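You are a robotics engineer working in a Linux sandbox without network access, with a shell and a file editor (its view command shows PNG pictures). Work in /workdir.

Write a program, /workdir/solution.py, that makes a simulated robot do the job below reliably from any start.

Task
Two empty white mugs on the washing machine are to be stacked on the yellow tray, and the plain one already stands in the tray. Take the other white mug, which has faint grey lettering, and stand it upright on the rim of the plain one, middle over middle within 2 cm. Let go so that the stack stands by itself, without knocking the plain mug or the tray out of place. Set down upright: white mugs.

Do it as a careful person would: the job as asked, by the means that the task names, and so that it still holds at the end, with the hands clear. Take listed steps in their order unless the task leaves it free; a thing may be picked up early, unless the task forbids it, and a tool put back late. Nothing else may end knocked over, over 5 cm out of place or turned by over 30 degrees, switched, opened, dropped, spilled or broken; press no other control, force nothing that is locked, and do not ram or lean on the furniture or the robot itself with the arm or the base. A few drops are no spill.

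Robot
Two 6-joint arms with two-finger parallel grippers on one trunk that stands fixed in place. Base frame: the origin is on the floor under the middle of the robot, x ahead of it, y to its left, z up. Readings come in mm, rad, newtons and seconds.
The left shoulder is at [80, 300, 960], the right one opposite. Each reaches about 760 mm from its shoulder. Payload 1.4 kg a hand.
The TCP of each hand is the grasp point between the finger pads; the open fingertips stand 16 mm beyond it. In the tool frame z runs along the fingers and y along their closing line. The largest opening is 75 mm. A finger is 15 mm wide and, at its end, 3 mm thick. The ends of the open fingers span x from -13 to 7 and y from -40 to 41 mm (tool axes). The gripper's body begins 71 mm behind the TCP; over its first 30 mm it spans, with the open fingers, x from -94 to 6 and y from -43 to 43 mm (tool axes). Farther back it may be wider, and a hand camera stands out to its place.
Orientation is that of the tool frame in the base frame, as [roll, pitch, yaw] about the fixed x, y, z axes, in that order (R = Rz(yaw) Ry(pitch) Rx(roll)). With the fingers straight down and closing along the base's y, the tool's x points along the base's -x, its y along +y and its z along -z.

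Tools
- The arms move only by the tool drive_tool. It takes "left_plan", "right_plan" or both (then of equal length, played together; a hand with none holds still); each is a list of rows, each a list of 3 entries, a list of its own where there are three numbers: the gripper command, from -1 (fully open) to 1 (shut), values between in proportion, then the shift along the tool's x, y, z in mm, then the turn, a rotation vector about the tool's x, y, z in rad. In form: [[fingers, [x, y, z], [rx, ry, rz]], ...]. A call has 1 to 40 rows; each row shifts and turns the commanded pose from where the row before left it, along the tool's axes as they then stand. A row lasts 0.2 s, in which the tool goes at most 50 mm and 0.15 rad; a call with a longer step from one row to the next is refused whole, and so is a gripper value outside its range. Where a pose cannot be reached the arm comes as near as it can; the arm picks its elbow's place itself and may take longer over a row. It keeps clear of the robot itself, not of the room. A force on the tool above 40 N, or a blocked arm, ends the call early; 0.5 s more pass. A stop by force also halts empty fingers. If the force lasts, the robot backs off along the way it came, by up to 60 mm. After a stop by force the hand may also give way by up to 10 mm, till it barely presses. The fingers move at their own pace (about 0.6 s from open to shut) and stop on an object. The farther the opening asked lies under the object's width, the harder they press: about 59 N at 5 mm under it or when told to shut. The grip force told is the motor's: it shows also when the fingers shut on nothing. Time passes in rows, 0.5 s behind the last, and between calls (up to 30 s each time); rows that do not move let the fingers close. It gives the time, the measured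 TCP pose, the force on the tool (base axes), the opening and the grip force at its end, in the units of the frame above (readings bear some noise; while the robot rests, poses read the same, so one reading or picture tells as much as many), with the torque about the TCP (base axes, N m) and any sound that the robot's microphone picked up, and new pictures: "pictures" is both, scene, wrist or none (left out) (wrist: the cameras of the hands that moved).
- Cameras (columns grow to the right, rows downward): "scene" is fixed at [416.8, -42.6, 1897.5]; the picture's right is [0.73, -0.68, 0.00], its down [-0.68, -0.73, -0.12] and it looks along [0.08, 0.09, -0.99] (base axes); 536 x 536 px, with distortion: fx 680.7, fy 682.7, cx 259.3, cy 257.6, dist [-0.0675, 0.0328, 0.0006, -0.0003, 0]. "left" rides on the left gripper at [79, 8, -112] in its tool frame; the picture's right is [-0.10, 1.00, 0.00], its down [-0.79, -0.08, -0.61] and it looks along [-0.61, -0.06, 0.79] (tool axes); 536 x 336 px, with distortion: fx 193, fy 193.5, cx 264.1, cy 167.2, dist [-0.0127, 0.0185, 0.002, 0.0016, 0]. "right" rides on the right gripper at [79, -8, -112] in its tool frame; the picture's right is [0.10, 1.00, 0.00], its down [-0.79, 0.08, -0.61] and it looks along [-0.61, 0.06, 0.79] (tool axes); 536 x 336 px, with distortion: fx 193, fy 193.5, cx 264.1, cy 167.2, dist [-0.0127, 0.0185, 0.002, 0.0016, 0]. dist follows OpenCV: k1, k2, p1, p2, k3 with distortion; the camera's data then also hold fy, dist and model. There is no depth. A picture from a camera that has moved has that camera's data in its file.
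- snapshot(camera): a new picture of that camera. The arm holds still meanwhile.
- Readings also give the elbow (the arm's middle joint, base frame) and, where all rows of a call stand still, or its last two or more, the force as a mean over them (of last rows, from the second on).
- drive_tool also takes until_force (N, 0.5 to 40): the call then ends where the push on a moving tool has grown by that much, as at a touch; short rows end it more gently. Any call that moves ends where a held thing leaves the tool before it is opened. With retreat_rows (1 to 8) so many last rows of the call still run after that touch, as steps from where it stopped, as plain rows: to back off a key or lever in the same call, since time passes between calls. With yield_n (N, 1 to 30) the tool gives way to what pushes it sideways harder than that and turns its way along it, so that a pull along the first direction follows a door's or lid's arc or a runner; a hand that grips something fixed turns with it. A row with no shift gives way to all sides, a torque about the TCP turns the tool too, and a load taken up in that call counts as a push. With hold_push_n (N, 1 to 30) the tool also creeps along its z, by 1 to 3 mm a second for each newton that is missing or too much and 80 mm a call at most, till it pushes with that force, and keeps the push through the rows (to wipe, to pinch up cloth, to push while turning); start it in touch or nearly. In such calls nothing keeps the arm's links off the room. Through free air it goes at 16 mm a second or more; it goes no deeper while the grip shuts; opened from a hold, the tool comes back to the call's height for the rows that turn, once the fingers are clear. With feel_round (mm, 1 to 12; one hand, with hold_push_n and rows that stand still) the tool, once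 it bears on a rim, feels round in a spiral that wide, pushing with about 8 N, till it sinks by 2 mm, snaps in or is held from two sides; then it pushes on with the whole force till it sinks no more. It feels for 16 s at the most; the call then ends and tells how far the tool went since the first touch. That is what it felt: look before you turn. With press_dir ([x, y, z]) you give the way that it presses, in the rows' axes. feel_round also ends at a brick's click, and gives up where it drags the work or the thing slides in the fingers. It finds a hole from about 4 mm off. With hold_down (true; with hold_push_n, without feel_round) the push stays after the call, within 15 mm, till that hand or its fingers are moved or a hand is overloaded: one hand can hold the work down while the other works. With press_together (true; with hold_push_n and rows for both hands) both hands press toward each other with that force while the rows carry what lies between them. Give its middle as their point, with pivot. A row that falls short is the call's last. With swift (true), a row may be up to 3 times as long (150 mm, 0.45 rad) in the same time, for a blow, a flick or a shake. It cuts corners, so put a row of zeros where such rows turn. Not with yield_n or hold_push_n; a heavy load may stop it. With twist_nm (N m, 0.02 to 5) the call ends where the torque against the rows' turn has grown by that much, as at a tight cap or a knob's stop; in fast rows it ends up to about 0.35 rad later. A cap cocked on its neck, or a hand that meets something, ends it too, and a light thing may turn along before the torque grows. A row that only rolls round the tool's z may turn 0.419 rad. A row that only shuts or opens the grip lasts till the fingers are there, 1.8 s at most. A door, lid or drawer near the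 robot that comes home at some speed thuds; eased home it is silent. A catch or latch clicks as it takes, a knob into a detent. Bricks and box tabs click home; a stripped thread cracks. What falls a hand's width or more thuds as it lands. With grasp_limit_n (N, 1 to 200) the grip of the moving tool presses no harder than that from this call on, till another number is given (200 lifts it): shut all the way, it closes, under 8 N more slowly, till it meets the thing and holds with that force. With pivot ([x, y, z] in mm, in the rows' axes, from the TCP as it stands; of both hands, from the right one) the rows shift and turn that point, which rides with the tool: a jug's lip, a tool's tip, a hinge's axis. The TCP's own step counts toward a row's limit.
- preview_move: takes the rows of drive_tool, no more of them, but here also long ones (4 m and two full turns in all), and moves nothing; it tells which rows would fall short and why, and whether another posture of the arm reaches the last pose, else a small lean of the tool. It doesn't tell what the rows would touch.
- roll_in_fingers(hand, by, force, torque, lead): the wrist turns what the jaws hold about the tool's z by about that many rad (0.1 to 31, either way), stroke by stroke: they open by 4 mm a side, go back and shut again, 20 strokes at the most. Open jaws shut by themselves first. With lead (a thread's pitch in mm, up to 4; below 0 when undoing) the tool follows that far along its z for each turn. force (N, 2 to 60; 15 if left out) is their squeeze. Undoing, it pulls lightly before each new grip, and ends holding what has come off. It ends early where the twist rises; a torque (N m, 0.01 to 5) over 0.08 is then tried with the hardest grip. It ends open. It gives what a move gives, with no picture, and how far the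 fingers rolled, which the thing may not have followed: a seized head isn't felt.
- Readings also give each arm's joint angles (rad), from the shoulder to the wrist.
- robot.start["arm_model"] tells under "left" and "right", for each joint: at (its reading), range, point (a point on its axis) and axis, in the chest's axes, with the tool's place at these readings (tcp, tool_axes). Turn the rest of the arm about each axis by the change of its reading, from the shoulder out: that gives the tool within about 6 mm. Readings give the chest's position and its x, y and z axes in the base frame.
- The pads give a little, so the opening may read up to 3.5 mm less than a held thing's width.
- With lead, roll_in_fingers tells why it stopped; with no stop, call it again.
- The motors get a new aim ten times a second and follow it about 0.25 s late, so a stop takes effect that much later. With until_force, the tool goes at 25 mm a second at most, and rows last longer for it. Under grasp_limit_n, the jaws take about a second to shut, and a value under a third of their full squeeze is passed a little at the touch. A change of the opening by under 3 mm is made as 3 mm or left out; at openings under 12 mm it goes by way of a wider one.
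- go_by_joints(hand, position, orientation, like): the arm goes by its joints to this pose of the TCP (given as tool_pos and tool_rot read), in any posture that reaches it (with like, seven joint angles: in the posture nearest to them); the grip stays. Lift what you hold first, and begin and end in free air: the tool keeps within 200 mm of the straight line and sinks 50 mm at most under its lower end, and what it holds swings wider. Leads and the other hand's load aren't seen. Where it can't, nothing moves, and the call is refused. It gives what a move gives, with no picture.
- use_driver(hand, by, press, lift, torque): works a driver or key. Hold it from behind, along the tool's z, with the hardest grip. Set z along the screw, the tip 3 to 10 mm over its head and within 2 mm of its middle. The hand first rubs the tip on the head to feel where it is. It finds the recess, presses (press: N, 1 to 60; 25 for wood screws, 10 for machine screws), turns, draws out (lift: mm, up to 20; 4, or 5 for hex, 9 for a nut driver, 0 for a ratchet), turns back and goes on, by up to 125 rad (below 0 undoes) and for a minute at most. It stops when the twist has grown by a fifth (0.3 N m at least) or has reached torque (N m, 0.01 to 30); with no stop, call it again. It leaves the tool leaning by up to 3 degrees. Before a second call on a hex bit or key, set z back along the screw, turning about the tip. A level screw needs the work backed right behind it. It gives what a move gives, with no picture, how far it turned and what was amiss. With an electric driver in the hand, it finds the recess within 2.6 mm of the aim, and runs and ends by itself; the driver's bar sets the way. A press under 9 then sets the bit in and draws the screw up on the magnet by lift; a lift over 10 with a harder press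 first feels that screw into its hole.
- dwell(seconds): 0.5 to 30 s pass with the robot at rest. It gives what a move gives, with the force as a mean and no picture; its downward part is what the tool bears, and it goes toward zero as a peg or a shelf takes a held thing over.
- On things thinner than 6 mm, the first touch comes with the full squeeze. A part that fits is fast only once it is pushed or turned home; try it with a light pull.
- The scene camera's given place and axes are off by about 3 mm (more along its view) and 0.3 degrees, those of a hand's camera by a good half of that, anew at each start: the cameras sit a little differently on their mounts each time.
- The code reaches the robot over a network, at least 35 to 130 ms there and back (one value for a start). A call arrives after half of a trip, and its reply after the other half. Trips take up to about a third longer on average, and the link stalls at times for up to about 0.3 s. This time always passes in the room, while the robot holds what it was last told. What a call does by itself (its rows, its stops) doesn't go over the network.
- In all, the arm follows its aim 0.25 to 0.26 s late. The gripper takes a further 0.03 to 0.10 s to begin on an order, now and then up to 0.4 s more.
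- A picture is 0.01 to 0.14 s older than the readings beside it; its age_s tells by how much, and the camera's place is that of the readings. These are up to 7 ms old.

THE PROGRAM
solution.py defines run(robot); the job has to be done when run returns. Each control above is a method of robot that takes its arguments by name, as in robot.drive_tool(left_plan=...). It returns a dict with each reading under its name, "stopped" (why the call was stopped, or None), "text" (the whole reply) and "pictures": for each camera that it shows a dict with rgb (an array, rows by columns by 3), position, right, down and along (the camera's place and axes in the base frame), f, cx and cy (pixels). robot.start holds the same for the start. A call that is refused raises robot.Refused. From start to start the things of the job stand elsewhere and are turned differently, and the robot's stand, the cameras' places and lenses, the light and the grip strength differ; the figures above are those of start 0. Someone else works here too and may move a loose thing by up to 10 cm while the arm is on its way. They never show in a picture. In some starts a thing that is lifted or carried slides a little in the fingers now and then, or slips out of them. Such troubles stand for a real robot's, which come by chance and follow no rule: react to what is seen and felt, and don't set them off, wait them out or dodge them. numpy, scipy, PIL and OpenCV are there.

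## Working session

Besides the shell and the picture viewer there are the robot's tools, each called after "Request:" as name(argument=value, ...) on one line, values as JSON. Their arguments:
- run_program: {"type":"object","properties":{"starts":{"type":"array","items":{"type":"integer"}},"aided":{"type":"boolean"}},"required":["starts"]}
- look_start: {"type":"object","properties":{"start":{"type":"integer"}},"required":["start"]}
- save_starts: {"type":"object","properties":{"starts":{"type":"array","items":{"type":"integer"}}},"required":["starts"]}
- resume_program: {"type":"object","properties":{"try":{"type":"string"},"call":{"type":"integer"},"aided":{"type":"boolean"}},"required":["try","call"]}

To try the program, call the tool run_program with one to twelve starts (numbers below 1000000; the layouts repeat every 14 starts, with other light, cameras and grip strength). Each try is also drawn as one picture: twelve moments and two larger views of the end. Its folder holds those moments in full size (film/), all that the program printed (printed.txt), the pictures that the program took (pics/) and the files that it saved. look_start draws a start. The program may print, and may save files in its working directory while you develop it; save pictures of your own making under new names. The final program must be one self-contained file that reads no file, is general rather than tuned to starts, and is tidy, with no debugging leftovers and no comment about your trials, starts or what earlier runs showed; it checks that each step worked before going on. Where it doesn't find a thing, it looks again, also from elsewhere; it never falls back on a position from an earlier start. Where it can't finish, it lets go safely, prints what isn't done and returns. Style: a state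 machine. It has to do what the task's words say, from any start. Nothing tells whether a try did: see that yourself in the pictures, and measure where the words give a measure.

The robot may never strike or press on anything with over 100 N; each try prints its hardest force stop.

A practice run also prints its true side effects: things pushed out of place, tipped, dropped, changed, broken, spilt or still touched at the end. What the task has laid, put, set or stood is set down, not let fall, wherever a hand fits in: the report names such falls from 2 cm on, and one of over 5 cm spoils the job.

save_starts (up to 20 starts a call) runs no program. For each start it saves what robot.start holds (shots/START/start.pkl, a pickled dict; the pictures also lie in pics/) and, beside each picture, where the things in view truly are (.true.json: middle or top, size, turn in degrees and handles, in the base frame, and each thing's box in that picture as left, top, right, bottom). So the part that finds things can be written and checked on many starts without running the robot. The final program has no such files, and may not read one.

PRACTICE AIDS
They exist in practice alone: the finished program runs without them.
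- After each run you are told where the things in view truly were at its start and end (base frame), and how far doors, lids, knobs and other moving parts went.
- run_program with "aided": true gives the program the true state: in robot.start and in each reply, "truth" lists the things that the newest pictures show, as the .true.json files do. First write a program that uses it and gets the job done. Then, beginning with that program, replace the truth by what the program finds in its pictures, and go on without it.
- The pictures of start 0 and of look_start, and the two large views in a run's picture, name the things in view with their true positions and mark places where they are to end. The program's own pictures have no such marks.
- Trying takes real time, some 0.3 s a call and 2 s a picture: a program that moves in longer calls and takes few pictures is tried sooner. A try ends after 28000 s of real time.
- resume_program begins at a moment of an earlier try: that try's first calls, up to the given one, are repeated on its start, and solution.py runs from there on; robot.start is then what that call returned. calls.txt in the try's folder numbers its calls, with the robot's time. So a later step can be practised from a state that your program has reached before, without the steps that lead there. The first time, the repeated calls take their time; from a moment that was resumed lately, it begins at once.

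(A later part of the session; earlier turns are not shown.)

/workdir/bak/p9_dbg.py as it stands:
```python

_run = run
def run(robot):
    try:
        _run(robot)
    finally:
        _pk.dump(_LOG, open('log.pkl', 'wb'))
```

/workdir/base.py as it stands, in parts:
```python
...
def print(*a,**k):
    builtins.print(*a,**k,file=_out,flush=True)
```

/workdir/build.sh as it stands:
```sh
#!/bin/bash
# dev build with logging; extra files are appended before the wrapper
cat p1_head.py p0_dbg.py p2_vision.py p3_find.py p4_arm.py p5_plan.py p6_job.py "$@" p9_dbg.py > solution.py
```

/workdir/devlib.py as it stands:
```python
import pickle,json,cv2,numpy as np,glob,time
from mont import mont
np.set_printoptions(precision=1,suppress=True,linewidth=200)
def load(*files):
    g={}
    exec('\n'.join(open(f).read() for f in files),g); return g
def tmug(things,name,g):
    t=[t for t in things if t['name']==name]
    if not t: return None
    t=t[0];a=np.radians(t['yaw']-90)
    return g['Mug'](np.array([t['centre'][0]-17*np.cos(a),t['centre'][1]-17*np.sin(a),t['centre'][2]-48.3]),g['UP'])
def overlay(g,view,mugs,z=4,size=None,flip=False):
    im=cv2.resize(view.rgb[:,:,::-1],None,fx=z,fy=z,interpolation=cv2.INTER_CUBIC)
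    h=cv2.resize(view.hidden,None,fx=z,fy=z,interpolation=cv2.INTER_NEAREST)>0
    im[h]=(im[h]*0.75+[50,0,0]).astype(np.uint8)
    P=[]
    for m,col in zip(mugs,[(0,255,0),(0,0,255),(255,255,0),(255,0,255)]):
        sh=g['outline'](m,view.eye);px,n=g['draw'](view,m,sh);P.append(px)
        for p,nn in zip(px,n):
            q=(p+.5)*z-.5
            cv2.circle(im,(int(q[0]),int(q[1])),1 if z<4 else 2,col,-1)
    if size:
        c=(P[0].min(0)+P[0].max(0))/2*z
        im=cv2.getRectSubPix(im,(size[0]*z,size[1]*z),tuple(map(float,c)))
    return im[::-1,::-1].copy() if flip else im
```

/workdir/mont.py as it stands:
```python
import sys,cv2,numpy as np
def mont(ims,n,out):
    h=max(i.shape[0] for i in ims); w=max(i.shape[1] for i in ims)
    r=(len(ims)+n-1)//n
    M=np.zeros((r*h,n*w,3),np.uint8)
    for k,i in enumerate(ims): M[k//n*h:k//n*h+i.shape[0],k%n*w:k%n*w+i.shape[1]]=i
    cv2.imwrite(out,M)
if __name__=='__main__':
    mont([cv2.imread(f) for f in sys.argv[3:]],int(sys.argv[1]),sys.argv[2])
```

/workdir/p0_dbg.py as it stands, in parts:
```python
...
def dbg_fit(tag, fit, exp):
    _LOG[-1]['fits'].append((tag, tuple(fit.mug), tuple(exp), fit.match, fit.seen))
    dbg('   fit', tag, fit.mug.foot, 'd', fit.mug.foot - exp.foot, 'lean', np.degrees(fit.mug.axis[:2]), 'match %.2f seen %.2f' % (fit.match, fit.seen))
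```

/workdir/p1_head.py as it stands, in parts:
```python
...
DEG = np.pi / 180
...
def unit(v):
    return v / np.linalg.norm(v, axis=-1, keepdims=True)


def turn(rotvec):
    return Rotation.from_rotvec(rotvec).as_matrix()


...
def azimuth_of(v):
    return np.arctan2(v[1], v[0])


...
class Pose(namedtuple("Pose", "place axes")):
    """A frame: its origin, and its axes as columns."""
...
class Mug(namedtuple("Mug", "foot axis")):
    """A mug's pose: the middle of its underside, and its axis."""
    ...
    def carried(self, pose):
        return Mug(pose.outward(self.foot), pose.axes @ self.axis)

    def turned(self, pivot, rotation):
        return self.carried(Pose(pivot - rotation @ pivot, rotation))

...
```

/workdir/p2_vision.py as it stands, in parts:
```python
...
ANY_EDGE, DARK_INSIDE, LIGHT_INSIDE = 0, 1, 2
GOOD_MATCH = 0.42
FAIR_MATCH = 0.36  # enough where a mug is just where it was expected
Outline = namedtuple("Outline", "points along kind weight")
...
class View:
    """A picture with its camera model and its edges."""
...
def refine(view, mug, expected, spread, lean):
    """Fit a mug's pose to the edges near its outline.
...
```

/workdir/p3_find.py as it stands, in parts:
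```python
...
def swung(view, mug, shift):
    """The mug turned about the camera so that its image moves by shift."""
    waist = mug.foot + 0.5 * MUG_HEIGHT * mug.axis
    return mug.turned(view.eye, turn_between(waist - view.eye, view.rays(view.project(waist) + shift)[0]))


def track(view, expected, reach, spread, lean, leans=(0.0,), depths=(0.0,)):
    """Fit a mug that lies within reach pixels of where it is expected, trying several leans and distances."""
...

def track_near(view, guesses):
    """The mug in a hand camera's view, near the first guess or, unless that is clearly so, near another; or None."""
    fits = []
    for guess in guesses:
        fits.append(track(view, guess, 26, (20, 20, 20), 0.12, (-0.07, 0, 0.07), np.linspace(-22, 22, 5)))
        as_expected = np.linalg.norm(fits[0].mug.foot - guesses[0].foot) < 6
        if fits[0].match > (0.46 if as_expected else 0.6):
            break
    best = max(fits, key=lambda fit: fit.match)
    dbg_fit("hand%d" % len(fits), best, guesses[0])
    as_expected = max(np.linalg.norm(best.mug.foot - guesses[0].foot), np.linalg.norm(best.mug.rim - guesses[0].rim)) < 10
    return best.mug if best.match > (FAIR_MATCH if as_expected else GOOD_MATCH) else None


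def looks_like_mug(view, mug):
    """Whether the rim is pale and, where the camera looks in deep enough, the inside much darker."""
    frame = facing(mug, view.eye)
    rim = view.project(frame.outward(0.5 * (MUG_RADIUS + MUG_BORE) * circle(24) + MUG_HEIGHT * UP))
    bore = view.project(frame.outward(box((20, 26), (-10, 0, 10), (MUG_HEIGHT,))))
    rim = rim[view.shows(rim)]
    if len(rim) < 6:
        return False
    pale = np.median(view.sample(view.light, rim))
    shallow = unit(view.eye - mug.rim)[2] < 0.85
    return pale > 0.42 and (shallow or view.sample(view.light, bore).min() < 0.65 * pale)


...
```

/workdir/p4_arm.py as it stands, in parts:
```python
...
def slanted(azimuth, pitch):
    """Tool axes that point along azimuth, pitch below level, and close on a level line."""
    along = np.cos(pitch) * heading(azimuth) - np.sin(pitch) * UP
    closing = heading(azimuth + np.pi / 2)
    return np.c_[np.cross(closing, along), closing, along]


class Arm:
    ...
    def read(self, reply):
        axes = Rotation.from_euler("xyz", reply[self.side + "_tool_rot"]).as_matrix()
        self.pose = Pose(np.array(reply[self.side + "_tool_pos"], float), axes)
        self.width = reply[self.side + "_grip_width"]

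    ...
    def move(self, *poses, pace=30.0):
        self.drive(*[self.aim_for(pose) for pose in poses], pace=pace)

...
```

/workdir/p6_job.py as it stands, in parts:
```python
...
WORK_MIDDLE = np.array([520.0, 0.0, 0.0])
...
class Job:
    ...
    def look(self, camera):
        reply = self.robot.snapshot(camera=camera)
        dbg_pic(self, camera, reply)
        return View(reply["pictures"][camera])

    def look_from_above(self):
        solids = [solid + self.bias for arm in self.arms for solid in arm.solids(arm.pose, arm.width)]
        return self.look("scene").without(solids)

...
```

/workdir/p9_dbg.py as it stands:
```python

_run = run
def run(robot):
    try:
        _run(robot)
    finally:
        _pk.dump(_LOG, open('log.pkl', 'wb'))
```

View /workdir/m1.png

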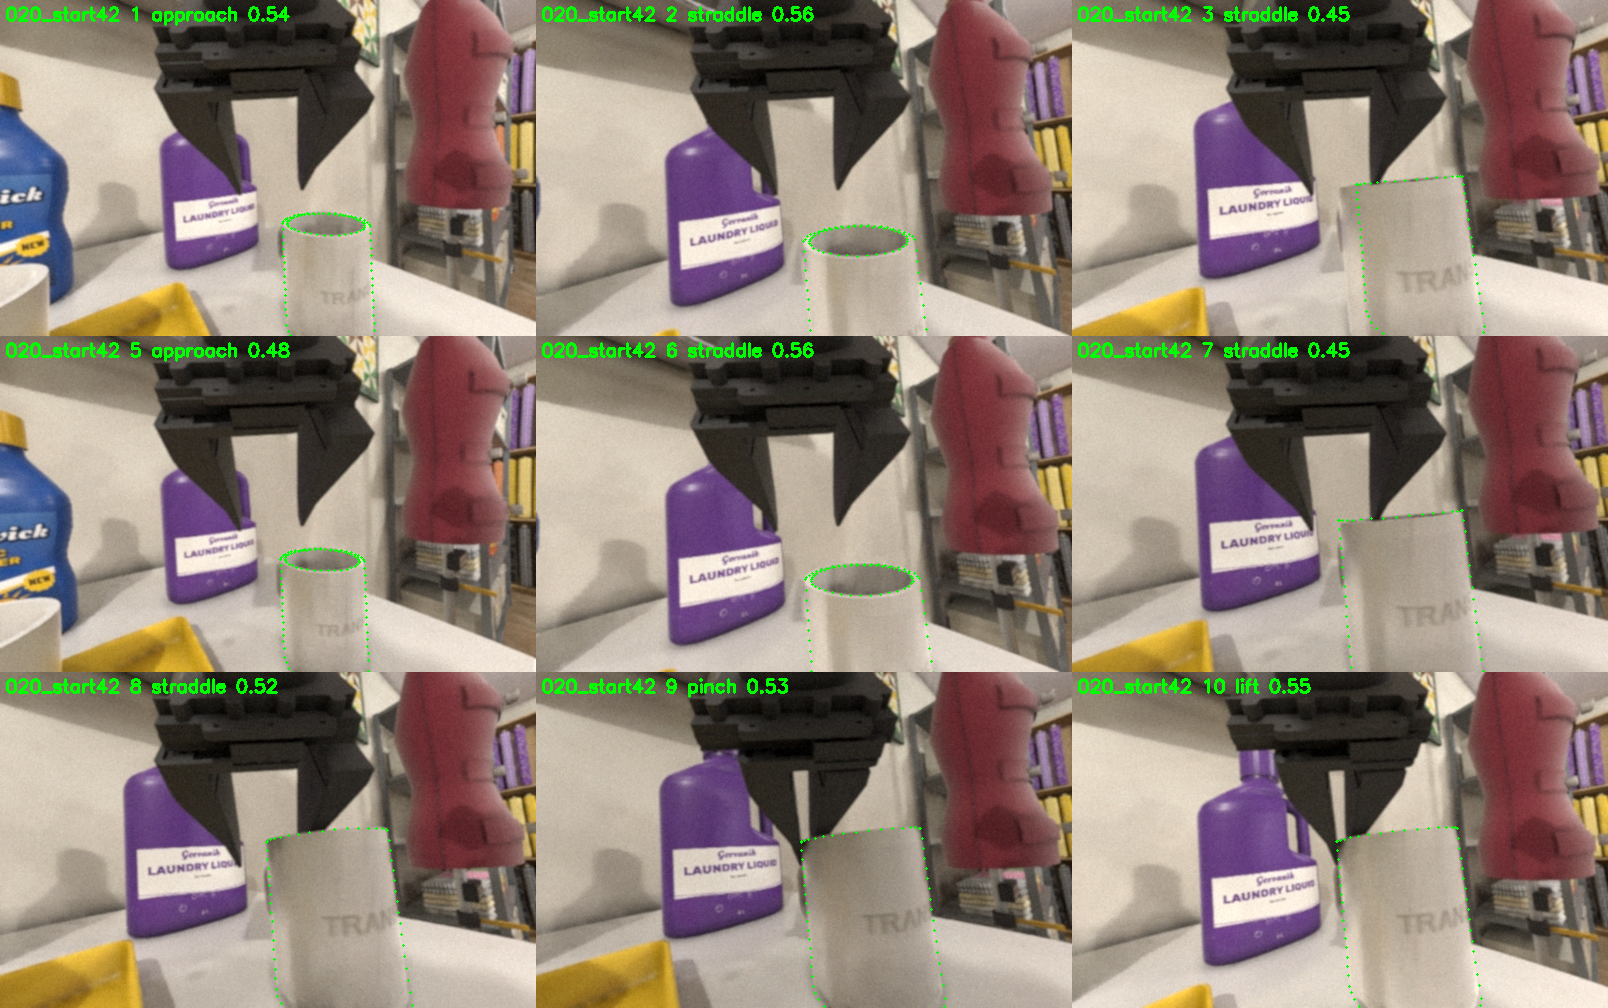

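```bash
cd /workdir && cat t11.py; cat > t12.py <<'EOF'
from devlib import *
g=load('p1_head.py','p2_vision.py','p3_find.py');globals().update(g)
L=pickle.load(open('runs/020_start42/log.pkl','rb'))
for i in (3,7):
    e=L[i];v=View(e['pic']);exp=Mug(*e['fits'][0][2])
    f=refine(v,exp,exp,(20,20,20),0.12);print(i,'plain refine',f.mug.foot-exp.foot,f.match)
    for r,sp in ((6,6),(10,8),(26,20)):
        f=track(v,exp,r,(sp,)*3,0.06,(-0.035,0,0.035),np.linspace(-sp,sp,3));print(r,f.mug.foot-exp.foot,'%.2f'%f.match)
EOF
python3 t12.py; ls runs | wc -l; ls runs/*/log.pkl | wc -l
```

```text
# robustness of the hand search
import sys
from devlib import *
from multiprocessing import Pool
cv2.setNumThreads(1)
g=load('p1_head.py','p2_vision.py','p3_find.py');globals().update(g)
exec(open(sys.argv[1]).read())
S=[]
for d in sorted(glob.glob('runs/009*')+glob.glob('runs/010*')):
    for i,e in enumerate(pickle.load(open(d+'/log.pkl','rb'))):
        if e['cam']!='scene' and e['fits'] and e['fits'][-1][3]>.47: S.append((d,i,e))
def one(k):
    d,i,e=S[k];rng=np.random.default_rng(k)
    v=View(e['pic']);T=Mug(*e['fits'][-1][1]);P=Pose(*e['arms'][e['cam']][0]);out=[]
    kind='stand' if e['state']=='approach' else 'strad' if e['state']=='straddle' else 'held'
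    for n in range(6 if kind=='stand' else 1):
        if kind=='stand':
            c=P.place-rng.uniform(150,300)*P.axes[:,2];R=turn(unit(rng.normal(size=3))*rng.uniform(6,11)*DEG)
            E=T.carried(Pose(c-R@c+rng.normal(0,5,3),R))
        elif kind=='strad':
            c=P.place-rng.uniform(150,300)*P.axes[:,2];R=turn(unit(rng.normal(size=3))*rng.uniform(0,3)*DEG)
            E=T.carried(Pose(c-R@c+rng.normal(0,3,3),R))
        else:
            c=P.place;R=turn(P.axes@(np.array([0,1,0])*rng.choice([-1,1])*rng.uniform(8,22)+rng.normal(0,3,3))*DEG)
            E=T.carried(Pose(c-R@c+rng.normal(0,3,3),R))
        t=time.process_time();f=search(v,E,kind,P);t=time.process_time()-t
        err=np.linalg.norm(f.mug.rim-T.rim)+np.linalg.norm(f.mug.foot-T.foot)
        out.append((kind,d,i,f.match,err,t))
    return out
with Pool(2) as p: R=sum(p.map(one,range(len(S))),[])
for kind in('stand','strad','held'):
    r=[x for x in R if x[0]==kind];m=np.array([x[3:] for x in r])
    print(kind,len(r),'ok',((m[:,0]>GOOD_MATCH)&(m[:,1]<14)).sum(),'miss',(m[:,0]<=GOOD_MATCH).sum(),'false',((m[:,0]>GOOD_MATCH)&(m[:,1]>=14)).sum(),'time %.2f max %.2f'%(m[:,2].mean(),m[:,2].max()))
    print('   false:',[(x[1][5:],x[2],round(float(x[3]),2),int(x[4])) for x in r if x[3]>GOOD_MATCH and x[4]>=14][:12])
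3 plain refine [-1.   1.5 -1.7] 0.3607543707048742
6 [-2.7  2.8 -1.6] 0.44
10 [-2.7  2.8 -1.6] 0.44
26 [  5.2 -20.4  -0.1] 0.45
7 plain refine [-2.8  2.9 -2.9] 0.36168515864898926
6 [-2.1  2.3 -1.2] 0.46
10 [-2.7  2.8 -0.1] 0.45
26 [  6.3 -20.9  -0.4] 0.45
57
42
```

```bash
cd /workdir && cat > t13.py <<'EOF'
# compare versions of track_near on logged hand pictures
import sys
from devlib import *
from multiprocessing import Pool
cv2.setNumThreads(1)
g=load('p1_head.py','p2_vision.py','p3_find.py');g['dbg_fit']=lambda *a:None;globals().update(g)
old=g['track_near']
def make(pen,stop):
  def new(view, guesses):
    expected = guesses[0]
    def merit(fit):
        surprise = max(np.linalg.norm(fit.mug.foot - expected.foot), np.linalg.norm(fit.mug.rim - expected.rim))
        return fit.match - pen * np.clip(surprise / 8 - 1, 0, 1)
    best = track(view, expected, 8, (10, 10, 10), 0.06, (-0.035, 0, 0.035), (-8, 0, 8))
    for guess in guesses:
        if merit(best) > stop: break
        best = max(best, track(view, guess, 26, (20, 20, 20), 0.12, (-0.07, 0, 0.07), np.linspace(-22, 22, 5)), key=merit)
    return best.mug if merit(best) > FAIR_MATCH else None
  return new
V={'old':old,'a':make(.06,.52),'b':make(.06,.58)}
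S=[]
for d in sorted(glob.glob('runs/009*')+glob.glob('runs/010*')+glob.glob('runs/011*')+glob.glob('runs/02*')):
    if not glob.glob(d+'/log.pkl'): continue
    for i,e in enumerate(pickle.load(open(d+'/log.pkl','rb'))):
        if e['cam']!='scene' and e['fits'] and e['fits'][-1][3]>.43 and (d[5:],i)!=('020_start42',3): S.append((d,i,e))
def one(k):
    d,i,e=S[k];rng=np.random.default_rng(k)
    v=View(e['pic']);T=Mug(*e['fits'][-1][1]);P=Pose(*e['arms'][e['cam']][0]);out=[]
    kind='stand' if e['state']=='approach' else 'strad' if e['state']=='straddle' else 'held'
    for big in (0,1):
        if not big: E=Mug(*e['fits'][-1][2])
        elif kind=='stand':
            c=P.place-rng.uniform(150,300)*P.axes[:,2];R=turn(unit(rng.normal(size=3))*rng.uniform(6,11)*DEG)
            E=T.carried(Pose(c-R@c+rng.normal(0,5,3),R))
        elif kind=='strad':
            c=P.place-rng.uniform(150,300)*P.axes[:,2];R=turn(unit(rng.normal(size=3))*rng.uniform(0,3)*DEG)
            E=T.carried(Pose(c-R@c+rng.normal(0,3,3),R))
        else:
            c=P.place;R=turn(P.axes@(np.array([0,1,0])*rng.choice([-1,1])*rng.uniform(4,22)+rng.normal(0,2,3))*DEG)
            E=T.carried(Pose(c-R@c+rng.normal(0,2,3),R))
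        G=[E.turned(P.place,turn(a*DEG*P.axes[:,1])) for a in (0,-9,9,-18,18)] if kind=='held' else [swung(v,E,np.array(s)) for s in product((0,-46,46),repeat=2)]
        for n,f in V.items():
            t=time.process_time();m=f(v,G);t=time.process_time()-t
            out.append((kind,big,n,d,i,-1 if m is None else np.linalg.norm(m.rim-T.rim)+np.linalg.norm(m.foot-T.foot),t))
    return out
with Pool(2) as p: R=sum(p.map(one,range(len(S))),[])
for kind,big,n in product(('stand','strad','held'),(0,1),V):
    r=[x for x in R if x[:3]==(kind,big,n)];m=np.array([x[5:] for x in r])
    print(kind,big,n,len(r),'miss',(m[:,0]<0).sum(),'>8:',(m[:,0]>8).sum(),'>14:',(m[:,0]>=14).sum(),'time %.2f max %.2f'%(m[:,1].mean(),m[:,1].max()),[(x[3][5:],x[4],int(x[5])) for x in r if x[5]>=14][:5])
EOF
time python3 t13.py
```

```text
Still running in the background as job /tmp/bash_jobs.1000/18beae3e3d14 (pid 4185).
```

```bash
cat /tmp/bash_jobs.1000/18beae3e3d14/stdout /tmp/bash_jobs.1000/18beae3e3d14/stderr
```

```text
stand 0 old 35 miss 0 >8: 2 >14: 1 time 1.50 max 2.22 [('009_start1', 1, 29)]
stand 0 a 35 miss 0 >8: 2 >14: 1 time 0.76 max 2.03 [('009_start1', 1, 29)]
stand 0 b 35 miss 0 >8: 2 >14: 1 time 1.27 max 2.09 [('009_start1', 1, 29)]
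stand 1 old 35 miss 1 >8: 1 >14: 0 time 1.28 max 2.07 []
stand 1 a 35 miss 1 >8: 1 >14: 0 time 1.13 max 2.10 []
stand 1 b 35 miss 1 >8: 1 >14: 0 time 1.75 max 2.13 []
strad 0 old 92 miss 1 >8: 1 >14: 1 time 0.49 max 2.20 [('009_start5', 14, 15)]
strad 0 a 92 miss 1 >8: 2 >14: 0 time 0.31 max 1.99 []
strad 0 b 92 miss 1 >8: 3 >14: 1 time 0.90 max 2.15 [('009_start5', 14, 15)]
strad 1 old 92 miss 0 >8: 7 >14: 3 time 0.85 max 2.03 [('009_start5', 14, 15), ('010_start9', 5, 21), ('011_start14', 3, 42)]
strad 1 a 92 miss 0 >8: 4 >14: 0 time 0.46 max 2.05 []
strad 1 b 92 miss 0 >8: 4 >14: 0 time 1.06 max 2.16 []
held 0 old 146 miss 0 >8: 2 >14: 0 time 0.44 max 1.34 []
held 0 a 146 miss 0 >8: 4 >14: 1 time 0.36 max 1.29 [('011_start25', 8, 17)]
held 0 b 146 miss 0 >8: 5 >14: 1 time 0.75 max 1.23 [('011_start25', 8, 17)]
held 1 old 146 miss 0 >8: 5 >14: 1 time 0.83 max 1.19 [('011_start22', 7, 56)]
held 1 a 146 miss 0 >8: 4 >14: 1 time 0.83 max 1.31 [('011_start22', 7, 56)]
held 1 b 146 miss 0 >8: 5 >14: 1 time 0.96 max 1.31 [('011_start22', 7, 56)]

real	11m17.159s
user	20m58.109s
sys	0m7.396s
```

```bash
cd /workdir && python3 - <<'EOF'
s=open('p3_find.py').read()
a=s.index('def track_near');b=s.index('def looks_like_mug')
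new='''def track_near(view, guesses):
    """The mug in a hand camera's view, or None. It is expected at the first guess: elsewhere it has to match better."""
    expected = guesses[0]

    def merit(fit):
        surprise = max(np.linalg.norm(fit.mug.foot - expected.foot), np.linalg.norm(fit.mug.rim - expected.rim))
        return fit.match - (GOOD_MATCH - FAIR_MATCH) * np.clip(surprise / 8 - 1, 0, 1)

    best = track(view, expected, 8, (10, 10, 10), 0.06, (-0.035, 0, 0.035), (-8, 0, 8))
    for guess in guesses:
        if merit(best) > CLEAR_MATCH:
            break
        wide = track(view, guess, 26, (20, 20, 20), 0.12, (-0.07, 0, 0.07), np.linspace(-22, 22, 5))
        best = max(best, wide, key=merit)
    dbg_fit("hand", best, expected)
    return best.mug if merit(best) > FAIR_MATCH else None


'''
open('p3_find.py','w').write(s[:a]+new+s[b:])
s=open('p2_vision.py').read()
s=s.replace("GOOD_MATCH = 0.42\n","CLEAR_MATCH = 0.52\nGOOD_MATCH = 0.42\n")
open('p2_vision.py','w').write(s)
EOF
cat > t12.py <<'EOF'
from devlib import *
g=load('p1_head.py','p2_vision.py','p3_find.py');FF=[];g['dbg_fit']=lambda t,f,e:FF.append(f);globals().update(g)
ims=[]
for d,i in (('011_start25',8),('009_start1',1),('020_start42',3)):
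    e=pickle.load(open('runs/%s/log.pkl'%d,'rb'))[i];v=View(e['pic']);E=Mug(*e['fits'][0][2]);T=Mug(*e['fits'][-1][1]);P=Pose(*e['arms'][e['cam']][0])
    G=[E.turned(P.place,turn(a*DEG*P.axes[:,1])) for a in (0,-9,9,-18,18)] if d[:3]=='011' else [swung(v,E,np.array(s)) for s in product((0,-46,46),repeat=2)]
    m=track_near(v,G);print(d,e['state'],'old',T.foot-E.foot,T.rim-E.rim,'%.2f'%e['fits'][-1][3],'new',m.foot-E.foot,m.rim-E.rim,'%.2f'%FF[-1].match)
    ims.append(overlay(g,v,[m,T],2,(260,260),True))
mont(ims,3,'m1.png')
EOF
python3 t12.py
```

```text
011_start25 align old [ 8.1 -1.   0.2] [7.  0.1 0.2] 0.50 new [ 1.4 -0.2  3.1] [-2.3  1.6  2.9] 0.59
009_start1 approach old [41.7 19.9 -8.5] [48.2 23.4 -8.7] 0.59 new [30.7 12.4 -1.7] [37.6 16.7 -2.1] 0.43
020_start42 straddle old [  5.1 -20.2  -0.2] [  5.8 -22.3  -0.1] 0.45 new [-3.   3.1 -0.5] [-4.   3.7 -0.6] 0.42
```

View /workdir/m1.png

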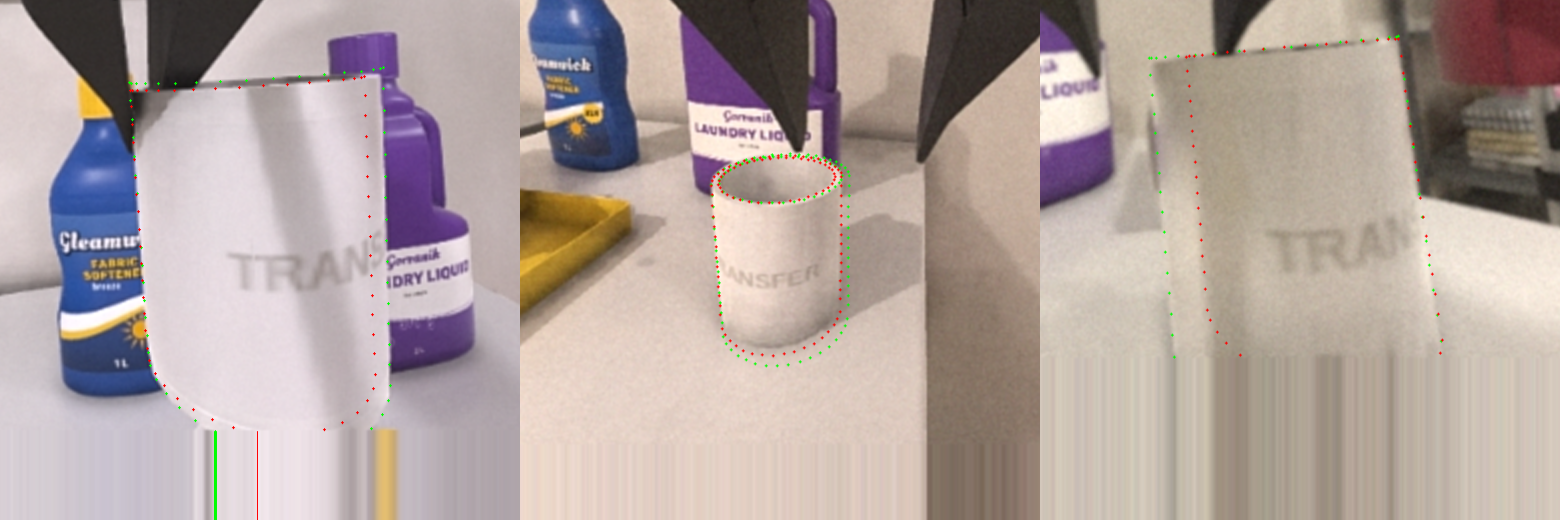

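```bash
cd /workdir && cat > x3.py <<'EOF'

_Job = Job
class Job(_Job):
    def survey(self):
        self.look_from_above()
        for arm in self.arms:
            place = arm.rest.place * [1, 0.6, 1] + [60, 0, 150]
            arm.move(Pose(place, slanted(azimuth_of(WORK_MIDDLE + [60, 0, 0] - place), 60 * DEG)), pace=40)
            self.look(arm.side)
            arm.move(arm.rest, pace=40)
        self.look_from_above()
        return None
EOF
./build.sh x3.py
```

```text
(no output)
```

Request:
run_program(starts=[0,1,4,8,11,19,27], aided=true)

```text
start 0: the program ran to its end; ended at 55 s after 42 calls; force stops 0; side effects: none; picture: runs/021_start0/film.png
truly, at the start (base frame, mm): wrapped mug blank middle [582.0, -97.0, 898.0], turned 90.0 degrees; plain mug middle [617.0, 130.0, 902.0], turned 90.0 degrees; washing machine start button middle [434.0, -205.0, 760.0], slid to -0.0 (shut 0.0, open 2.0); washing machine soap drawer middle [517.0, 236.0, 770.0], slid to 0.0 (shut 0.0, open 200.0); tumble dryer start button middle [414.0, 435.0, 760.0], slid to -0.0 (shut 0.0, open 2.0); washing machine power button middle [434.0, -100.0, 760.0], slid to -0.0 (shut 0.0, open 2.0); finished work tray middle [600.0, 130.0, 865.0], turned -180.0 degrees; washing machine program dial middle [426.0, 55.0, 776.0], turned to -0.0 degrees (shut 0.0, open 315.0); tumble dryer power button middle [414.0, 540.0, 760.0], slid to -0.0 (shut 0.0, open 2.0); lint roller middle [570.0, 600.0, 876.0], turned 100.0 degrees; tumble dryer program dial middle [406.0, 695.0, 776.0], turned to -0.0 degrees (shut 0.0, open 315.0); fabric softener middle [810.0, 170.0, 981.0], turned -100.0 degrees
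truly, at the end (base frame, mm): wrapped mug blank middle [582.0, -97.0, 898.0], turned 90.0 degrees; plain mug middle [617.0, 130.0, 902.0], turned 90.0 degrees; washing machine start button middle [434.0, -205.0, 760.0], slid to -0.0 (shut 0.0, open 2.0); washing machine soap drawer middle [517.0, 236.0, 770.0], slid to 0.0 (shut 0.0, open 200.0); washing machine power button middle [434.0, -100.0, 760.0], slid to -0.0 (shut 0.0, open 2.0); washing machine program dial middle [426.0, 55.0, 776.0], turned to -0.0 degrees (shut 0.0, open 315.0); finished work tray middle [600.0, 130.0, 865.0], turned -180.0 degrees; lint roller middle [570.0, 600.0, 876.0], turned 100.0 degrees; tumble dryer program dial middle [406.0, 695.0, 776.0], turned to -0.0 degrees (shut 0.0, open 315.0)
truly, parts that move: washing machine start button slides from 0 (shut) to 2 (open) mm: -0 at the start, -0 to -0 on the way, -0 at the end; washing machine soap drawer slides from 0 (shut) to 200 (open) mm: 0 at the start, 0 to 0 on the way, 0 at the end; tumble dryer start button slides from 0 (shut) to 2 (open) mm: -0 at the start, -0 to -0 on the way, -0 at the end; washing machine power button slides from 0 (shut) to 2 (open) mm: -0 at the start, -0 to -0 on the way, -0 at the end; washing machine program dial turns from 0 (shut) to 315 (open) degrees: -0 at the start, -0 to -0 on the way, -0 at the end; tumble dryer power button slides from 0 (shut) to 2 (open) mm: -0 at the start, -0 to -0 on the way, -0 at the end; tumble dryer program dial turns from 0 (shut) to 315 (open) degrees: -0 at the start, -0 to -0 on the way, -0 at the end
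Setback: the arm halted (out of reach)
Setback: the arm halted (out of reach)
Setback: the arm halted (out of reach)
Setback: the arm halted (out of reach)
Setback: the arm halted (out of reach)

start 1: the program ran to its end; ended at 64 s after 47 calls; force stops 0; side effects: none; picture: runs/021_start1/film.png
truly, at the start (base frame, mm): wrapped mug blank middle [484.0, -225.0, 898.0], turned 90.0 degrees; plain mug middle [517.0, 80.0, 902.0], turned 90.0 degrees; washing machine start button middle [334.0, -255.0, 760.0], slid to -0.0 (shut 0.0, open 2.0); washing machine soap drawer middle [417.0, 186.0, 770.0], slid to 0.0 (shut 0.0, open 200.0); tumble dryer start button middle [314.0, 385.0, 760.0], slid to -0.0 (shut 0.0, open 2.0); washing machine power button middle [334.0, -150.0, 760.0], slid to -0.0 (shut 0.0, open 2.0); tumble dryer power button middle [314.0, 490.0, 760.0], slid to -0.0 (shut 0.0, open 2.0); finished work tray middle [500.0, 80.0, 865.0], turned -180.0 degrees; lint roller middle [470.0, 550.0, 876.0], turned 100.0 degrees; washing machine program dial middle [326.0, 5.0, 776.0], turned to -0.0 degrees (shut 0.0, open 315.0); fabric softener middle [710.0, 120.0, 981.0], turned -100.0 degrees; lid middle [710.0, 120.0, 1098.0], turned -100.0 degrees; laundry detergent middle [690.0, -120.0, 991.0], turned -90.0 degrees
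truly, at the end (base frame, mm): wrapped mug blank middle [484.0, -225.0, 898.0], turned 90.0 degrees; plain mug middle [517.0, 80.0, 902.0], turned 90.0 degrees; washing machine start button middle [334.0, -255.0, 760.0], slid to -0.0 (shut 0.0, open 2.0); washing machine power button middle [334.0, -150.0, 760.0], slid to -0.0 (shut 0.0, open 2.0); finished work tray middle [500.0, 80.0, 865.0], turned -180.0 degrees; lid middle [710.0, 120.0, 1098.0], turned -100.0 degrees; washing machine soap drawer middle [417.0, 186.0, 770.0], slid to 0.0 (shut 0.0, open 200.0); fabric softener middle [710.0, 120.0, 981.0], turned -100.0 degrees; washing machine program dial middle [326.0, 5.0, 776.0], turned to -0.0 degrees (shut 0.0, open 315.0); tumble dryer start button middle [314.0, 385.0, 760.0], slid to -0.0 (shut 0.0, open 2.0); laundry detergent middle [690.0, -120.0, 991.0], turned -90.0 degrees; lid middle [690.0, -120.0, 1116.0], turned -90.0 degrees
truly, parts that move: washing machine start button slides from 0 (shut) to 2 (open) mm: -0 at the start, -0 to -0 on the way, -0 at the end; washing machine soap drawer slides from 0 (shut) to 200 (open) mm: 0 at the start, 0 to 0 on the way, 0 at the end; tumble dryer start button slides from 0 (shut) to 2 (open) mm: -0 at the start, -0 to -0 on the way, -0 at the end; washing machine power button slides from 0 (shut) to 2 (open) mm: -0 at the start, -0 to -0 on the way, -0 at the end; tumble dryer power button slides from 0 (shut) to 2 (open) mm: -0 at the start, -0 to -0 on the way, -0 at the end; washing machine program dial turns from 0 (shut) to 315 (open) degrees: -0 at the start, -0 to -0 on the way, -0 at the end
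Setback: the arm halted (out of reach)
Setback: the arm halted (out of reach)
Setback: the arm halted (out of reach)
Setback: the arm halted (out of reach)
Setback: the arm halted (out of reach)
Setback: the arm halted (out of reach)
Setback: the arm halted (out of reach)
Setback: the arm halted (out of reach)
Setback: the arm halted (out of reach)
Setback: the arm halted (out of reach)
Setback: the arm halted (out of reach)
Not done: the lettered mug does not stand on the middle of the plain one. Last setback: the arm halted (out of reach).

start 4: the program ran to its end; ended at 45 s after 36 calls; force stops 0; side effects: none; picture: runs/021_start4/film.png
truly, at the start (base frame, mm): wrapped mug blank middle [399.0, -141.0, 898.0], turned 90.0 degrees; plain mug middle [517.0, 130.0, 902.0], turned 90.0 degrees; washing machine soap drawer middle [417.0, 236.0, 770.0], slid to 0.0 (shut 0.0, open 200.0); washing machine start button middle [334.0, -205.0, 760.0], slid to -0.0 (shut 0.0, open 2.0); finished work tray middle [500.0, 130.0, 865.0], turned -180.0 degrees; tumble dryer start button middle [314.0, 435.0, 760.0], slid to -0.0 (shut 0.0, open 2.0); washing machine power button middle [334.0, -100.0, 760.0], slid to -0.0 (shut 0.0, open 2.0); washing machine program dial middle [326.0, 55.0, 776.0], turned to -0.0 degrees (shut 0.0, open 315.0); lint roller middle [470.0, 600.0, 876.0], turned 100.0 degrees; fabric softener middle [710.0, 170.0, 981.0], turned -100.0 degrees; laundry detergent middle [690.0, -70.0, 991.0], turned -90.0 degrees; lid middle [710.0, 170.0, 1098.0], turned -100.0 degrees; lid middle [690.0, -70.0, 1116.0], turned -90.0 degrees
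truly, at the end (base frame, mm): wrapped mug blank middle [399.0, -141.0, 898.0], turned 90.0 degrees; plain mug middle [517.0, 130.0, 902.0], turned 90.0 degrees; washing machine soap drawer middle [417.0, 236.0, 770.0], slid to 0.0 (shut 0.0, open 200.0); washing machine start button middle [334.0, -205.0, 760.0], slid to -0.0 (shut 0.0, open 2.0); finished work tray middle [500.0, 130.0, 865.0], turned -180.0 degrees; washing machine power button middle [334.0, -100.0, 760.0], slid to -0.0 (shut 0.0, open 2.0); washing machine program dial middle [326.0, 55.0, 776.0], turned to -0.0 degrees (shut 0.0, open 315.0); lint roller middle [470.0, 600.0, 876.0], turned 100.0 degrees; fabric softener middle [710.0, 170.0, 981.0], turned -100.0 degrees; lid middle [710.0, 170.0, 1098.0], turned -100.0 degrees
truly, parts that move: washing machine soap drawer slides from 0 (shut) to 200 (open) mm: 0 at the start, 0 to 0 on the way, 0 at the end; washing machine start button slides from 0 (shut) to 2 (open) mm: -0 at the start, -0 to -0 on the way, -0 at the end; tumble dryer start button slides from 0 (shut) to 2 (open) mm: -0 at the start, -0 to -0 on the way, -0 at the end; washing machine power button slides from 0 (shut) to 2 (open) mm: -0 at the start, -0 to -0 on the way, -0 at the end; washing machine program dial turns from 0 (shut) to 315 (open) degrees: -0 at the start, -0 to -0 on the way, -0 at the end; tumble dryer program dial turns from 0 (shut) to 315 (open) degrees: -0 at the start, -0 to -0 on the way, -0 at the end
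Setback: the arm halted (out of reach)
Setback: the arm halted (out of reach)
Setback: the arm halted (out of reach)
Setback: the arm halted (out of reach)
Setback: the arm halted (out of reach)

start 8: the program ran to its end; ended at 46 s after 35 calls; force stops 0; side effects: none; picture: runs/021_start8/film.png
truly, at the start (base frame, mm): wrapped mug blank middle [546.0, -137.0, 898.0], turned 90.0 degrees; plain mug middle [567.0, 80.0, 902.0], turned 90.0 degrees; washing machine start button middle [384.0, -255.0, 760.0], slid to -0.0 (shut 0.0, open 2.0); tumble dryer start button middle [364.0, 385.0, 760.0], slid to -0.0 (shut 0.0, open 2.0); washing machine soap drawer middle [467.0, 186.0, 770.0], slid to 0.0 (shut 0.0, open 200.0); washing machine power button middle [384.0, -150.0, 760.0], slid to -0.0 (shut 0.0, open 2.0); tumble dryer power button middle [364.0, 490.0, 760.0], slid to -0.0 (shut 0.0, open 2.0); finished work tray middle [550.0, 80.0, 865.0], turned -180.0 degrees; lint roller middle [520.0, 550.0, 876.0], turned 100.0 degrees; washing machine program dial middle [376.0, 5.0, 776.0], turned to -0.0 degrees (shut 0.0, open 315.0); laundry detergent middle [740.0, -120.0, 991.0], turned -90.0 degrees; fabric softener middle [760.0, 120.0, 981.0], turned -100.0 degrees
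truly, at the end (base frame, mm): wrapped mug blank middle [546.0, -137.0, 898.0], turned 90.0 degrees; plain mug middle [567.0, 80.0, 902.0], turned 90.0 degrees; washing machine start button middle [384.0, -255.0, 760.0], slid to -0.0 (shut 0.0, open 2.0); washing machine power button middle [384.0, -150.0, 760.0], slid to -0.0 (shut 0.0, open 2.0); washing machine soap drawer middle [467.0, 186.0, 770.0], slid to 0.0 (shut 0.0, open 200.0); lint roller middle [520.0, 550.0, 876.0], turned 100.0 degrees; finished work tray middle [550.0, 80.0, 865.0], turned -180.0 degrees; washing machine program dial middle [376.0, 5.0, 776.0], turned to -0.0 degrees (shut 0.0, open 315.0)
truly, parts that move: washing machine start button slides from 0 (shut) to 2 (open) mm: -0 at the start, -0 to -0 on the way, -0 at the end; tumble dryer start button slides from 0 (shut) to 2 (open) mm: -0 at the start, -0 to -0 on the way, -0 at the end; washing machine soap drawer slides from 0 (shut) to 200 (open) mm: 0 at the start, 0 to 0 on the way, 0 at the end; washing machine power button slides from 0 (shut) to 2 (open) mm: -0 at the start, -0 to -0 on the way, -0 at the end; tumble dryer power button slides from 0 (shut) to 2 (open) mm: -0 at the start, -0 to -0 on the way, -0 at the end; washing machine program dial turns from 0 (shut) to 315 (open) degrees: -0 at the start, -0 to -0 on the way, -0 at the end; tumble dryer program dial turns from 0 (shut) to 315 (open) degrees: -0 at the start, -0 to -0 on the way, -0 at the end
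Setback: the arm halted (out of reach)
Setback: the arm halted (out of reach)
Setback: the arm halted (out of reach)
Setback: the arm halted (out of reach)

start 11: the program ran to its end; ended at 62 s after 47 calls; force stops 0; side effects: none; picture: runs/021_start11/film.png
truly, at the start (base frame, mm): wrapped mug blank middle [572.0, -87.0, 898.0], turned 90.0 degrees; plain mug middle [617.0, 180.0, 902.0], turned 90.0 degrees; washing machine soap drawer middle [517.0, 286.0, 770.0], slid to 0.0 (shut 0.0, open 200.0); washing machine start button middle [434.0, -155.0, 760.0], slid to -0.0 (shut 0.0, open 2.0); tumble dryer start button middle [414.0, 485.0, 760.0], slid to -0.0 (shut 0.0, open 2.0); washing machine program dial middle [426.0, 105.0, 776.0], turned to -0.0 degrees (shut 0.0, open 315.0); finished work tray middle [600.0, 180.0, 865.0], turned -180.0 degrees; washing machine power button middle [434.0, -50.0, 760.0], slid to -0.0 (shut 0.0, open 2.0); tumble dryer power button middle [414.0, 590.0, 760.0], slid to -0.0 (shut 0.0, open 2.0); lint roller middle [570.0, 650.0, 876.0], turned 100.0 degrees; fabric softener middle [810.0, 220.0, 981.0], turned -100.0 degrees
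truly, at the end (base frame, mm): wrapped mug blank middle [572.0, -87.0, 898.0], turned 90.0 degrees; plain mug middle [617.0, 180.0, 902.0], turned 90.0 degrees; washing machine start button middle [434.0, -155.0, 760.0], slid to -0.0 (shut 0.0, open 2.0); finished work tray middle [600.0, 180.0, 865.0], turned -180.0 degrees; washing machine program dial middle [426.0, 105.0, 776.0], turned to -0.0 degrees (shut 0.0, open 315.0); washing machine power button middle [434.0, -50.0, 760.0], slid to -0.0 (shut 0.0, open 2.0); washing machine soap drawer middle [517.0, 286.0, 770.0], slid to 0.0 (shut 0.0, open 200.0); lid middle [810.0, 220.0, 1098.0], turned -100.0 degrees
truly, parts that move: washing machine soap drawer slides from 0 (shut) to 200 (open) mm: 0 at the start, 0 to 0 on the way, 0 at the end; washing machine start button slides from 0 (shut) to 2 (open) mm: -0 at the start, -0 to -0 on the way, -0 at the end; tumble dryer start button slides from 0 (shut) to 2 (open) mm: -0 at the start, -0 to -0 on the way, -0 at the end; washing machine program dial turns from 0 (shut) to 315 (open) degrees: -0 at the start, -0 to -0 on the way, -0 at the end; washing machine power button slides from 0 (shut) to 2 (open) mm: -0 at the start, -0 to -0 on the way, -0 at the end; tumble dryer power button slides from 0 (shut) to 2 (open) mm: -0 at the start, -0 to -0 on the way, -0 at the end
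Setback: the arm halted (out of reach)
Setback: the arm halted (out of reach)
Setback: the arm halted (out of reach)
Setback: the arm halted (out of reach)
Setback: the arm halted (out of reach)
Setback: the arm halted (out of reach)
Setback: the arm halted (out of reach)
Setback: the arm halted (out of reach)
Setback: the arm halted (out of reach)
Setback: the arm halted (out of reach)
Setback: the arm halted (out of reach)
Not done: the lettered mug does not stand on the middle of the plain one. Last setback: the arm halted (out of reach).

start 19: the program ran to its end; ended at 47 s after 37 calls; force stops 0; side effects: none; picture: runs/021_start19/film.png
truly, at the start (base frame, mm): wrapped mug blank middle [480.0, -152.0, 898.0], turned 90.0 degrees; plain mug middle [517.0, 130.0, 902.0], turned 90.0 degrees; washing machine soap drawer middle [417.0, 236.0, 770.0], slid to 0.0 (shut 0.0, open 200.0); washing machine start button middle [334.0, -205.0, 760.0], slid to -0.0 (shut 0.0, open 2.0); finished work tray middle [500.0, 130.0, 865.0], turned -180.0 degrees; washing machine power button middle [334.0, -100.0, 760.0], slid to -0.0 (shut 0.0, open 2.0); washing machine program dial middle [326.0, 55.0, 776.0], turned to -0.0 degrees (shut 0.0, open 315.0); lint roller middle [470.0, 600.0, 876.0], turned 100.0 degrees; fabric softener middle [710.0, 170.0, 981.0], turned -100.0 degrees; laundry detergent middle [690.0, -70.0, 991.0], turned -90.0 degrees; lid middle [710.0, 170.0, 1098.0], turned -100.0 degrees; lid middle [690.0, -70.0, 1116.0], turned -90.0 degrees
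truly, at the end (base frame, mm): wrapped mug blank middle [480.0, -152.0, 898.0], turned 90.0 degrees; plain mug middle [517.0, 130.0, 902.0], turned 90.0 degrees; washing machine start button middle [334.0, -205.0, 760.0], slid to -0.0 (shut 0.0, open 2.0); washing machine soap drawer middle [417.0, 236.0, 770.0], slid to 0.0 (shut 0.0, open 200.0); finished work tray middle [500.0, 130.0, 865.0], turned -180.0 degrees; washing machine power button middle [334.0, -100.0, 760.0], slid to -0.0 (shut 0.0, open 2.0); washing machine program dial middle [326.0, 55.0, 776.0], turned to -0.0 degrees (shut 0.0, open 315.0); fabric softener middle [710.0, 170.0, 981.0], turned -100.0 degrees; lid middle [710.0, 170.0, 1098.0], turned -100.0 degrees
truly, parts that move: washing machine soap drawer slides from 0 (shut) to 200 (open) mm: 0 at the start, 0 to 0 on the way, 0 at the end; washing machine start button slides from 0 (shut) to 2 (open) mm: -0 at the start, -0 to -0 on the way, -0 at the end; washing machine power button slides from 0 (shut) to 2 (open) mm: -0 at the start, -0 to -0 on the way, -0 at the end; washing machine program dial turns from 0 (shut) to 315 (open) degrees: -0 at the start, -0 to -0 on the way, -0 at the end; tumble dryer program dial turns from 0 (shut) to 315 (open) degrees: -0 at the start, -0 to -0 on the way, -0 at the end
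Setback: the arm halted (out of reach)
Setback: the arm halted (out of reach)
Setback: the arm halted (out of reach)
Setback: the arm halted (out of reach)
Setback: the arm halted (out of reach)
Setback: the arm halted (out of reach)

start 27: the program ran to its end; ended at 91 s after 65 calls; force stops 0; side effects: none; picture: runs/021_start27/film.png
truly, at the start (base frame, mm): wrapped mug blank middle [419.0, -178.0, 898.0], turned 90.0 degrees; plain mug middle [517.0, 80.0, 902.0], turned 90.0 degrees; washing machine start button middle [334.0, -255.0, 760.0], slid to -0.0 (shut 0.0, open 2.0); washing machine soap drawer middle [417.0, 186.0, 770.0], slid to 0.0 (shut 0.0, open 200.0); tumble dryer start button middle [314.0, 385.0, 760.0], slid to -0.0 (shut 0.0, open 2.0); washing machine power button middle [334.0, -150.0, 760.0], slid to -0.0 (shut 0.0, open 2.0); finished work tray middle [500.0, 80.0, 865.0], turned -180.0 degrees; lint roller middle [470.0, 550.0, 876.0], turned 100.0 degrees; washing machine program dial middle [326.0, 5.0, 776.0], turned to -0.0 degrees (shut 0.0, open 315.0); laundry detergent middle [690.0, -120.0, 991.0], turned -90.0 degrees; fabric softener middle [710.0, 120.0, 981.0], turned -100.0 degrees; lid middle [690.0, -120.0, 1116.0], turned -90.0 degrees; lid middle [710.0, 120.0, 1098.0], turned -100.0 degrees
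truly, at the end (base frame, mm): wrapped mug blank middle [419.0, -178.0, 898.0], turned 90.0 degrees; plain mug middle [517.0, 80.0, 902.0], turned 90.0 degrees; washing machine soap drawer middle [417.0, 186.0, 770.0], slid to 0.0 (shut 0.0, open 200.0); lint roller middle [470.0, 550.0, 876.0], turned 100.0 degrees; lid middle [690.0, -120.0, 1116.0], turned -90.0 degrees; finished work tray middle [500.0, 80.0, 865.0], turned -180.0 degrees; washing machine start button middle [334.0, -255.0, 760.0], slid to -0.0 (shut 0.0, open 2.0); washing machine power button middle [334.0, -150.0, 760.0], slid to -0.0 (shut 0.0, open 2.0); laundry detergent middle [690.0, -120.0, 991.0], turned -90.0 degrees; tumble dryer program dial middle [306.0, 645.0, 776.0], turned to -0.0 degrees (shut 0.0, open 315.0); washing machine program dial middle [326.0, 5.0, 776.0], turned to -0.0 degrees (shut 0.0, open 315.0)
truly, parts that move: washing machine start button slides from 0 (shut) to 2 (open) mm: -0 at the start, -0 to -0 on the way, -0 at the end; washing machine soap drawer slides from 0 (shut) to 200 (open) mm: 0 at the start, 0 to 0 on the way, 0 at the end; tumble dryer start button slides from 0 (shut) to 2 (open) mm: -0 at the start, -0 to -0 on the way, -0 at the end; washing machine power button slides from 0 (shut) to 2 (open) mm: -0 at the start, -0 to -0 on the way, -0 at the end; washing machine program dial turns from 0 (shut) to 315 (open) degrees: -0 at the start, -0 to -0 on the way, -0 at the end; tumble dryer program dial turns from 0 (shut) to 315 (open) degrees: -0 at the start, -0 to -0 on the way, -0 at the end
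Setback: the arm halted (out of reach)
Setback: the arm halted (out of reach)
Setback: the arm halted (out of reach)
Setback: the arm halted (out of reach)
Setback: the arm halted (out of reach)
Setback: the arm halted (out of reach)
Setback: the arm halted (out of reach)
Setback: the arm halted (out of reach)
Setback: the arm halted (out of reach)
Setback: the arm halted (out of reach)
Setback: the arm halted (out of reach)
Not done: the lettered mug does not stand on the middle of the plain one. Last setback: the arm halted (out of reach).
```

```bash
cd /workdir && head -24 runs/021_start1/out.txt | cut -c1-420; python3 - <<'EOF'
from devlib import *
ims=[]
for d in sorted(glob.glob('runs/021*')):
    L=pickle.load(open(d+'/log.pkl','rb'))
    H=[e for e in L if e['cam']!='scene'];print(d,[e['cam'] for e in H])
    for c in('left','right'):
        h=[e for e in H if e['cam']==c]
        if h: ims.append(np.asarray(h[0]['pic']['rgb'])[::-1,::-1,::-1].copy())
mont(ims[:9],3,'m1.png')
EOF
```

```text
STATE clear_view
   mv l 1.8 [ 310.4  328.9 1003.1] lag [-0.3  1.   1.9] [-0.4 -0.2 -0. ] F [5.7 0.  3.5] w 75.0 slack 158  
   mv r 3.4 [ 308.3 -330.4 1001.2] lag [1.7 0.5 3.8] [ 0.6 -0.8  0.2] F [ 1.   0.8 -1.1] w 75.0 slack 158  
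STATE survey
   pic 0 scene  wrapp [467 -225 850] yaw 0 tilt 0 plain [500 80 854] yaw 0 tilt 0
   mv l 5.4 [ 367.   208.  1146.1] lag [ 5.5 -7.7 10.8] [-0.5 -0.4 -3.1] F [-4.5 -0.2 -6.4] w 75.0 slack 29  ['left hand out of reach, approached as far as the arm can: row 6 (row 6: joint 4 at its end (1 is at the shoulder); short by 13.0 mm and 0.052 rad)']
SETBACK the arm halted (out of reach)
STATE clear_view
   mv l 7.6 [ 309.5  325.7 1005. ] lag [0.9 4.1 0. ] [ 0.6 -0.8  1.3] F [ 2.3 -0.5  0.8] w 75.0 slack 158  
   mv r 8.8 [ 309.8 -329.8 1005. ] lag [1.9 0.2 3.8] [ 0.3 -0.9  0.3] F [ 0.5  0.2 -0.2] w 75.0 slack 156  
STATE survey
   pic 1 scene  wrapp [467 -225 850] yaw 0 tilt 0 plain [500 80 854] yaw 0 tilt 0
   mv l 10.7 [ 369.5  204.9 1149. ] lag [ 3.5 -2.4  6. ] [ 0.1 -0.1 -1.5] F [-3.7  0.4 -3.6] w 75.0 slack 32  ['left hand out of reach, approached as far as the arm can: row 6 (row 6: joint 4 at its end (1 is at the shoulder); short by 8.0 mm and 0.035 rad)']
SETBACK the arm halted (out of reach)
STATE clear_view
   mv l 12.9 [ 310.8  326.4 1005.2] lag [-0.4  3.6 -0.2] [ 0.4 -0.7  1.4] F [ 4.6 -1.7  3.7] w 75.0 slack 158  
   mv r 14.2 [ 309.9 -329.9 1005.3] lag [2.  0.  3.5] [-0.  -0.9  0.4] F [0.9 0.6 0.2] w 75.0 slack 156  
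STATE survey
   pic 2 scene  wrapp [467 -225 850] yaw 0 tilt 0 plain [500 80 854] yaw 0 tilt 0
   mv l 16.1 [ 367.9  210.8 1146.2] lag [ 5.3 -8.2  8.6] [ 0.2 -0.7 -2.5] F [-5.7  0.7 -8. ] w 75.0 slack 33  ['left hand out of reach, approached as far as the arm can: row 6 (row 6: joint 4 at its end (1 is at the shoulder); short by 12.0 mm and 0.035 rad)']
SETBACK the arm halted (out of reach)
STATE clear_view
   mv l 18.3 [ 311.3  326.6 1005.4] lag [-0.9  3.4 -0.4] [ 0.1 -0.5  1.3] F [2.  0.5 1.4] w 75.0 slack 158  
   mv r 19.5 [ 310.1 -329.4 1005.5] lag [ 2.  -0.7  3. ] [-0.1 -0.8  0.3] F [-0.7 -0.8 -1.9] w 75.0 slack 156  
runs/021_start0 ['left', 'left', 'left', 'left', 'left', 'right']
runs/021_start1 ['left']
runs/021_start11 ['left']
runs/021_start19 ['left', 'left', 'right']
runs/021_start27 ['left', 'left', 'left', 'left', 'left', 'left', 'left']
runs/021_start4 ['left', 'left', 'left', 'right']
runs/021_start8 ['left', 'left', 'left', 'left', 'right']
```

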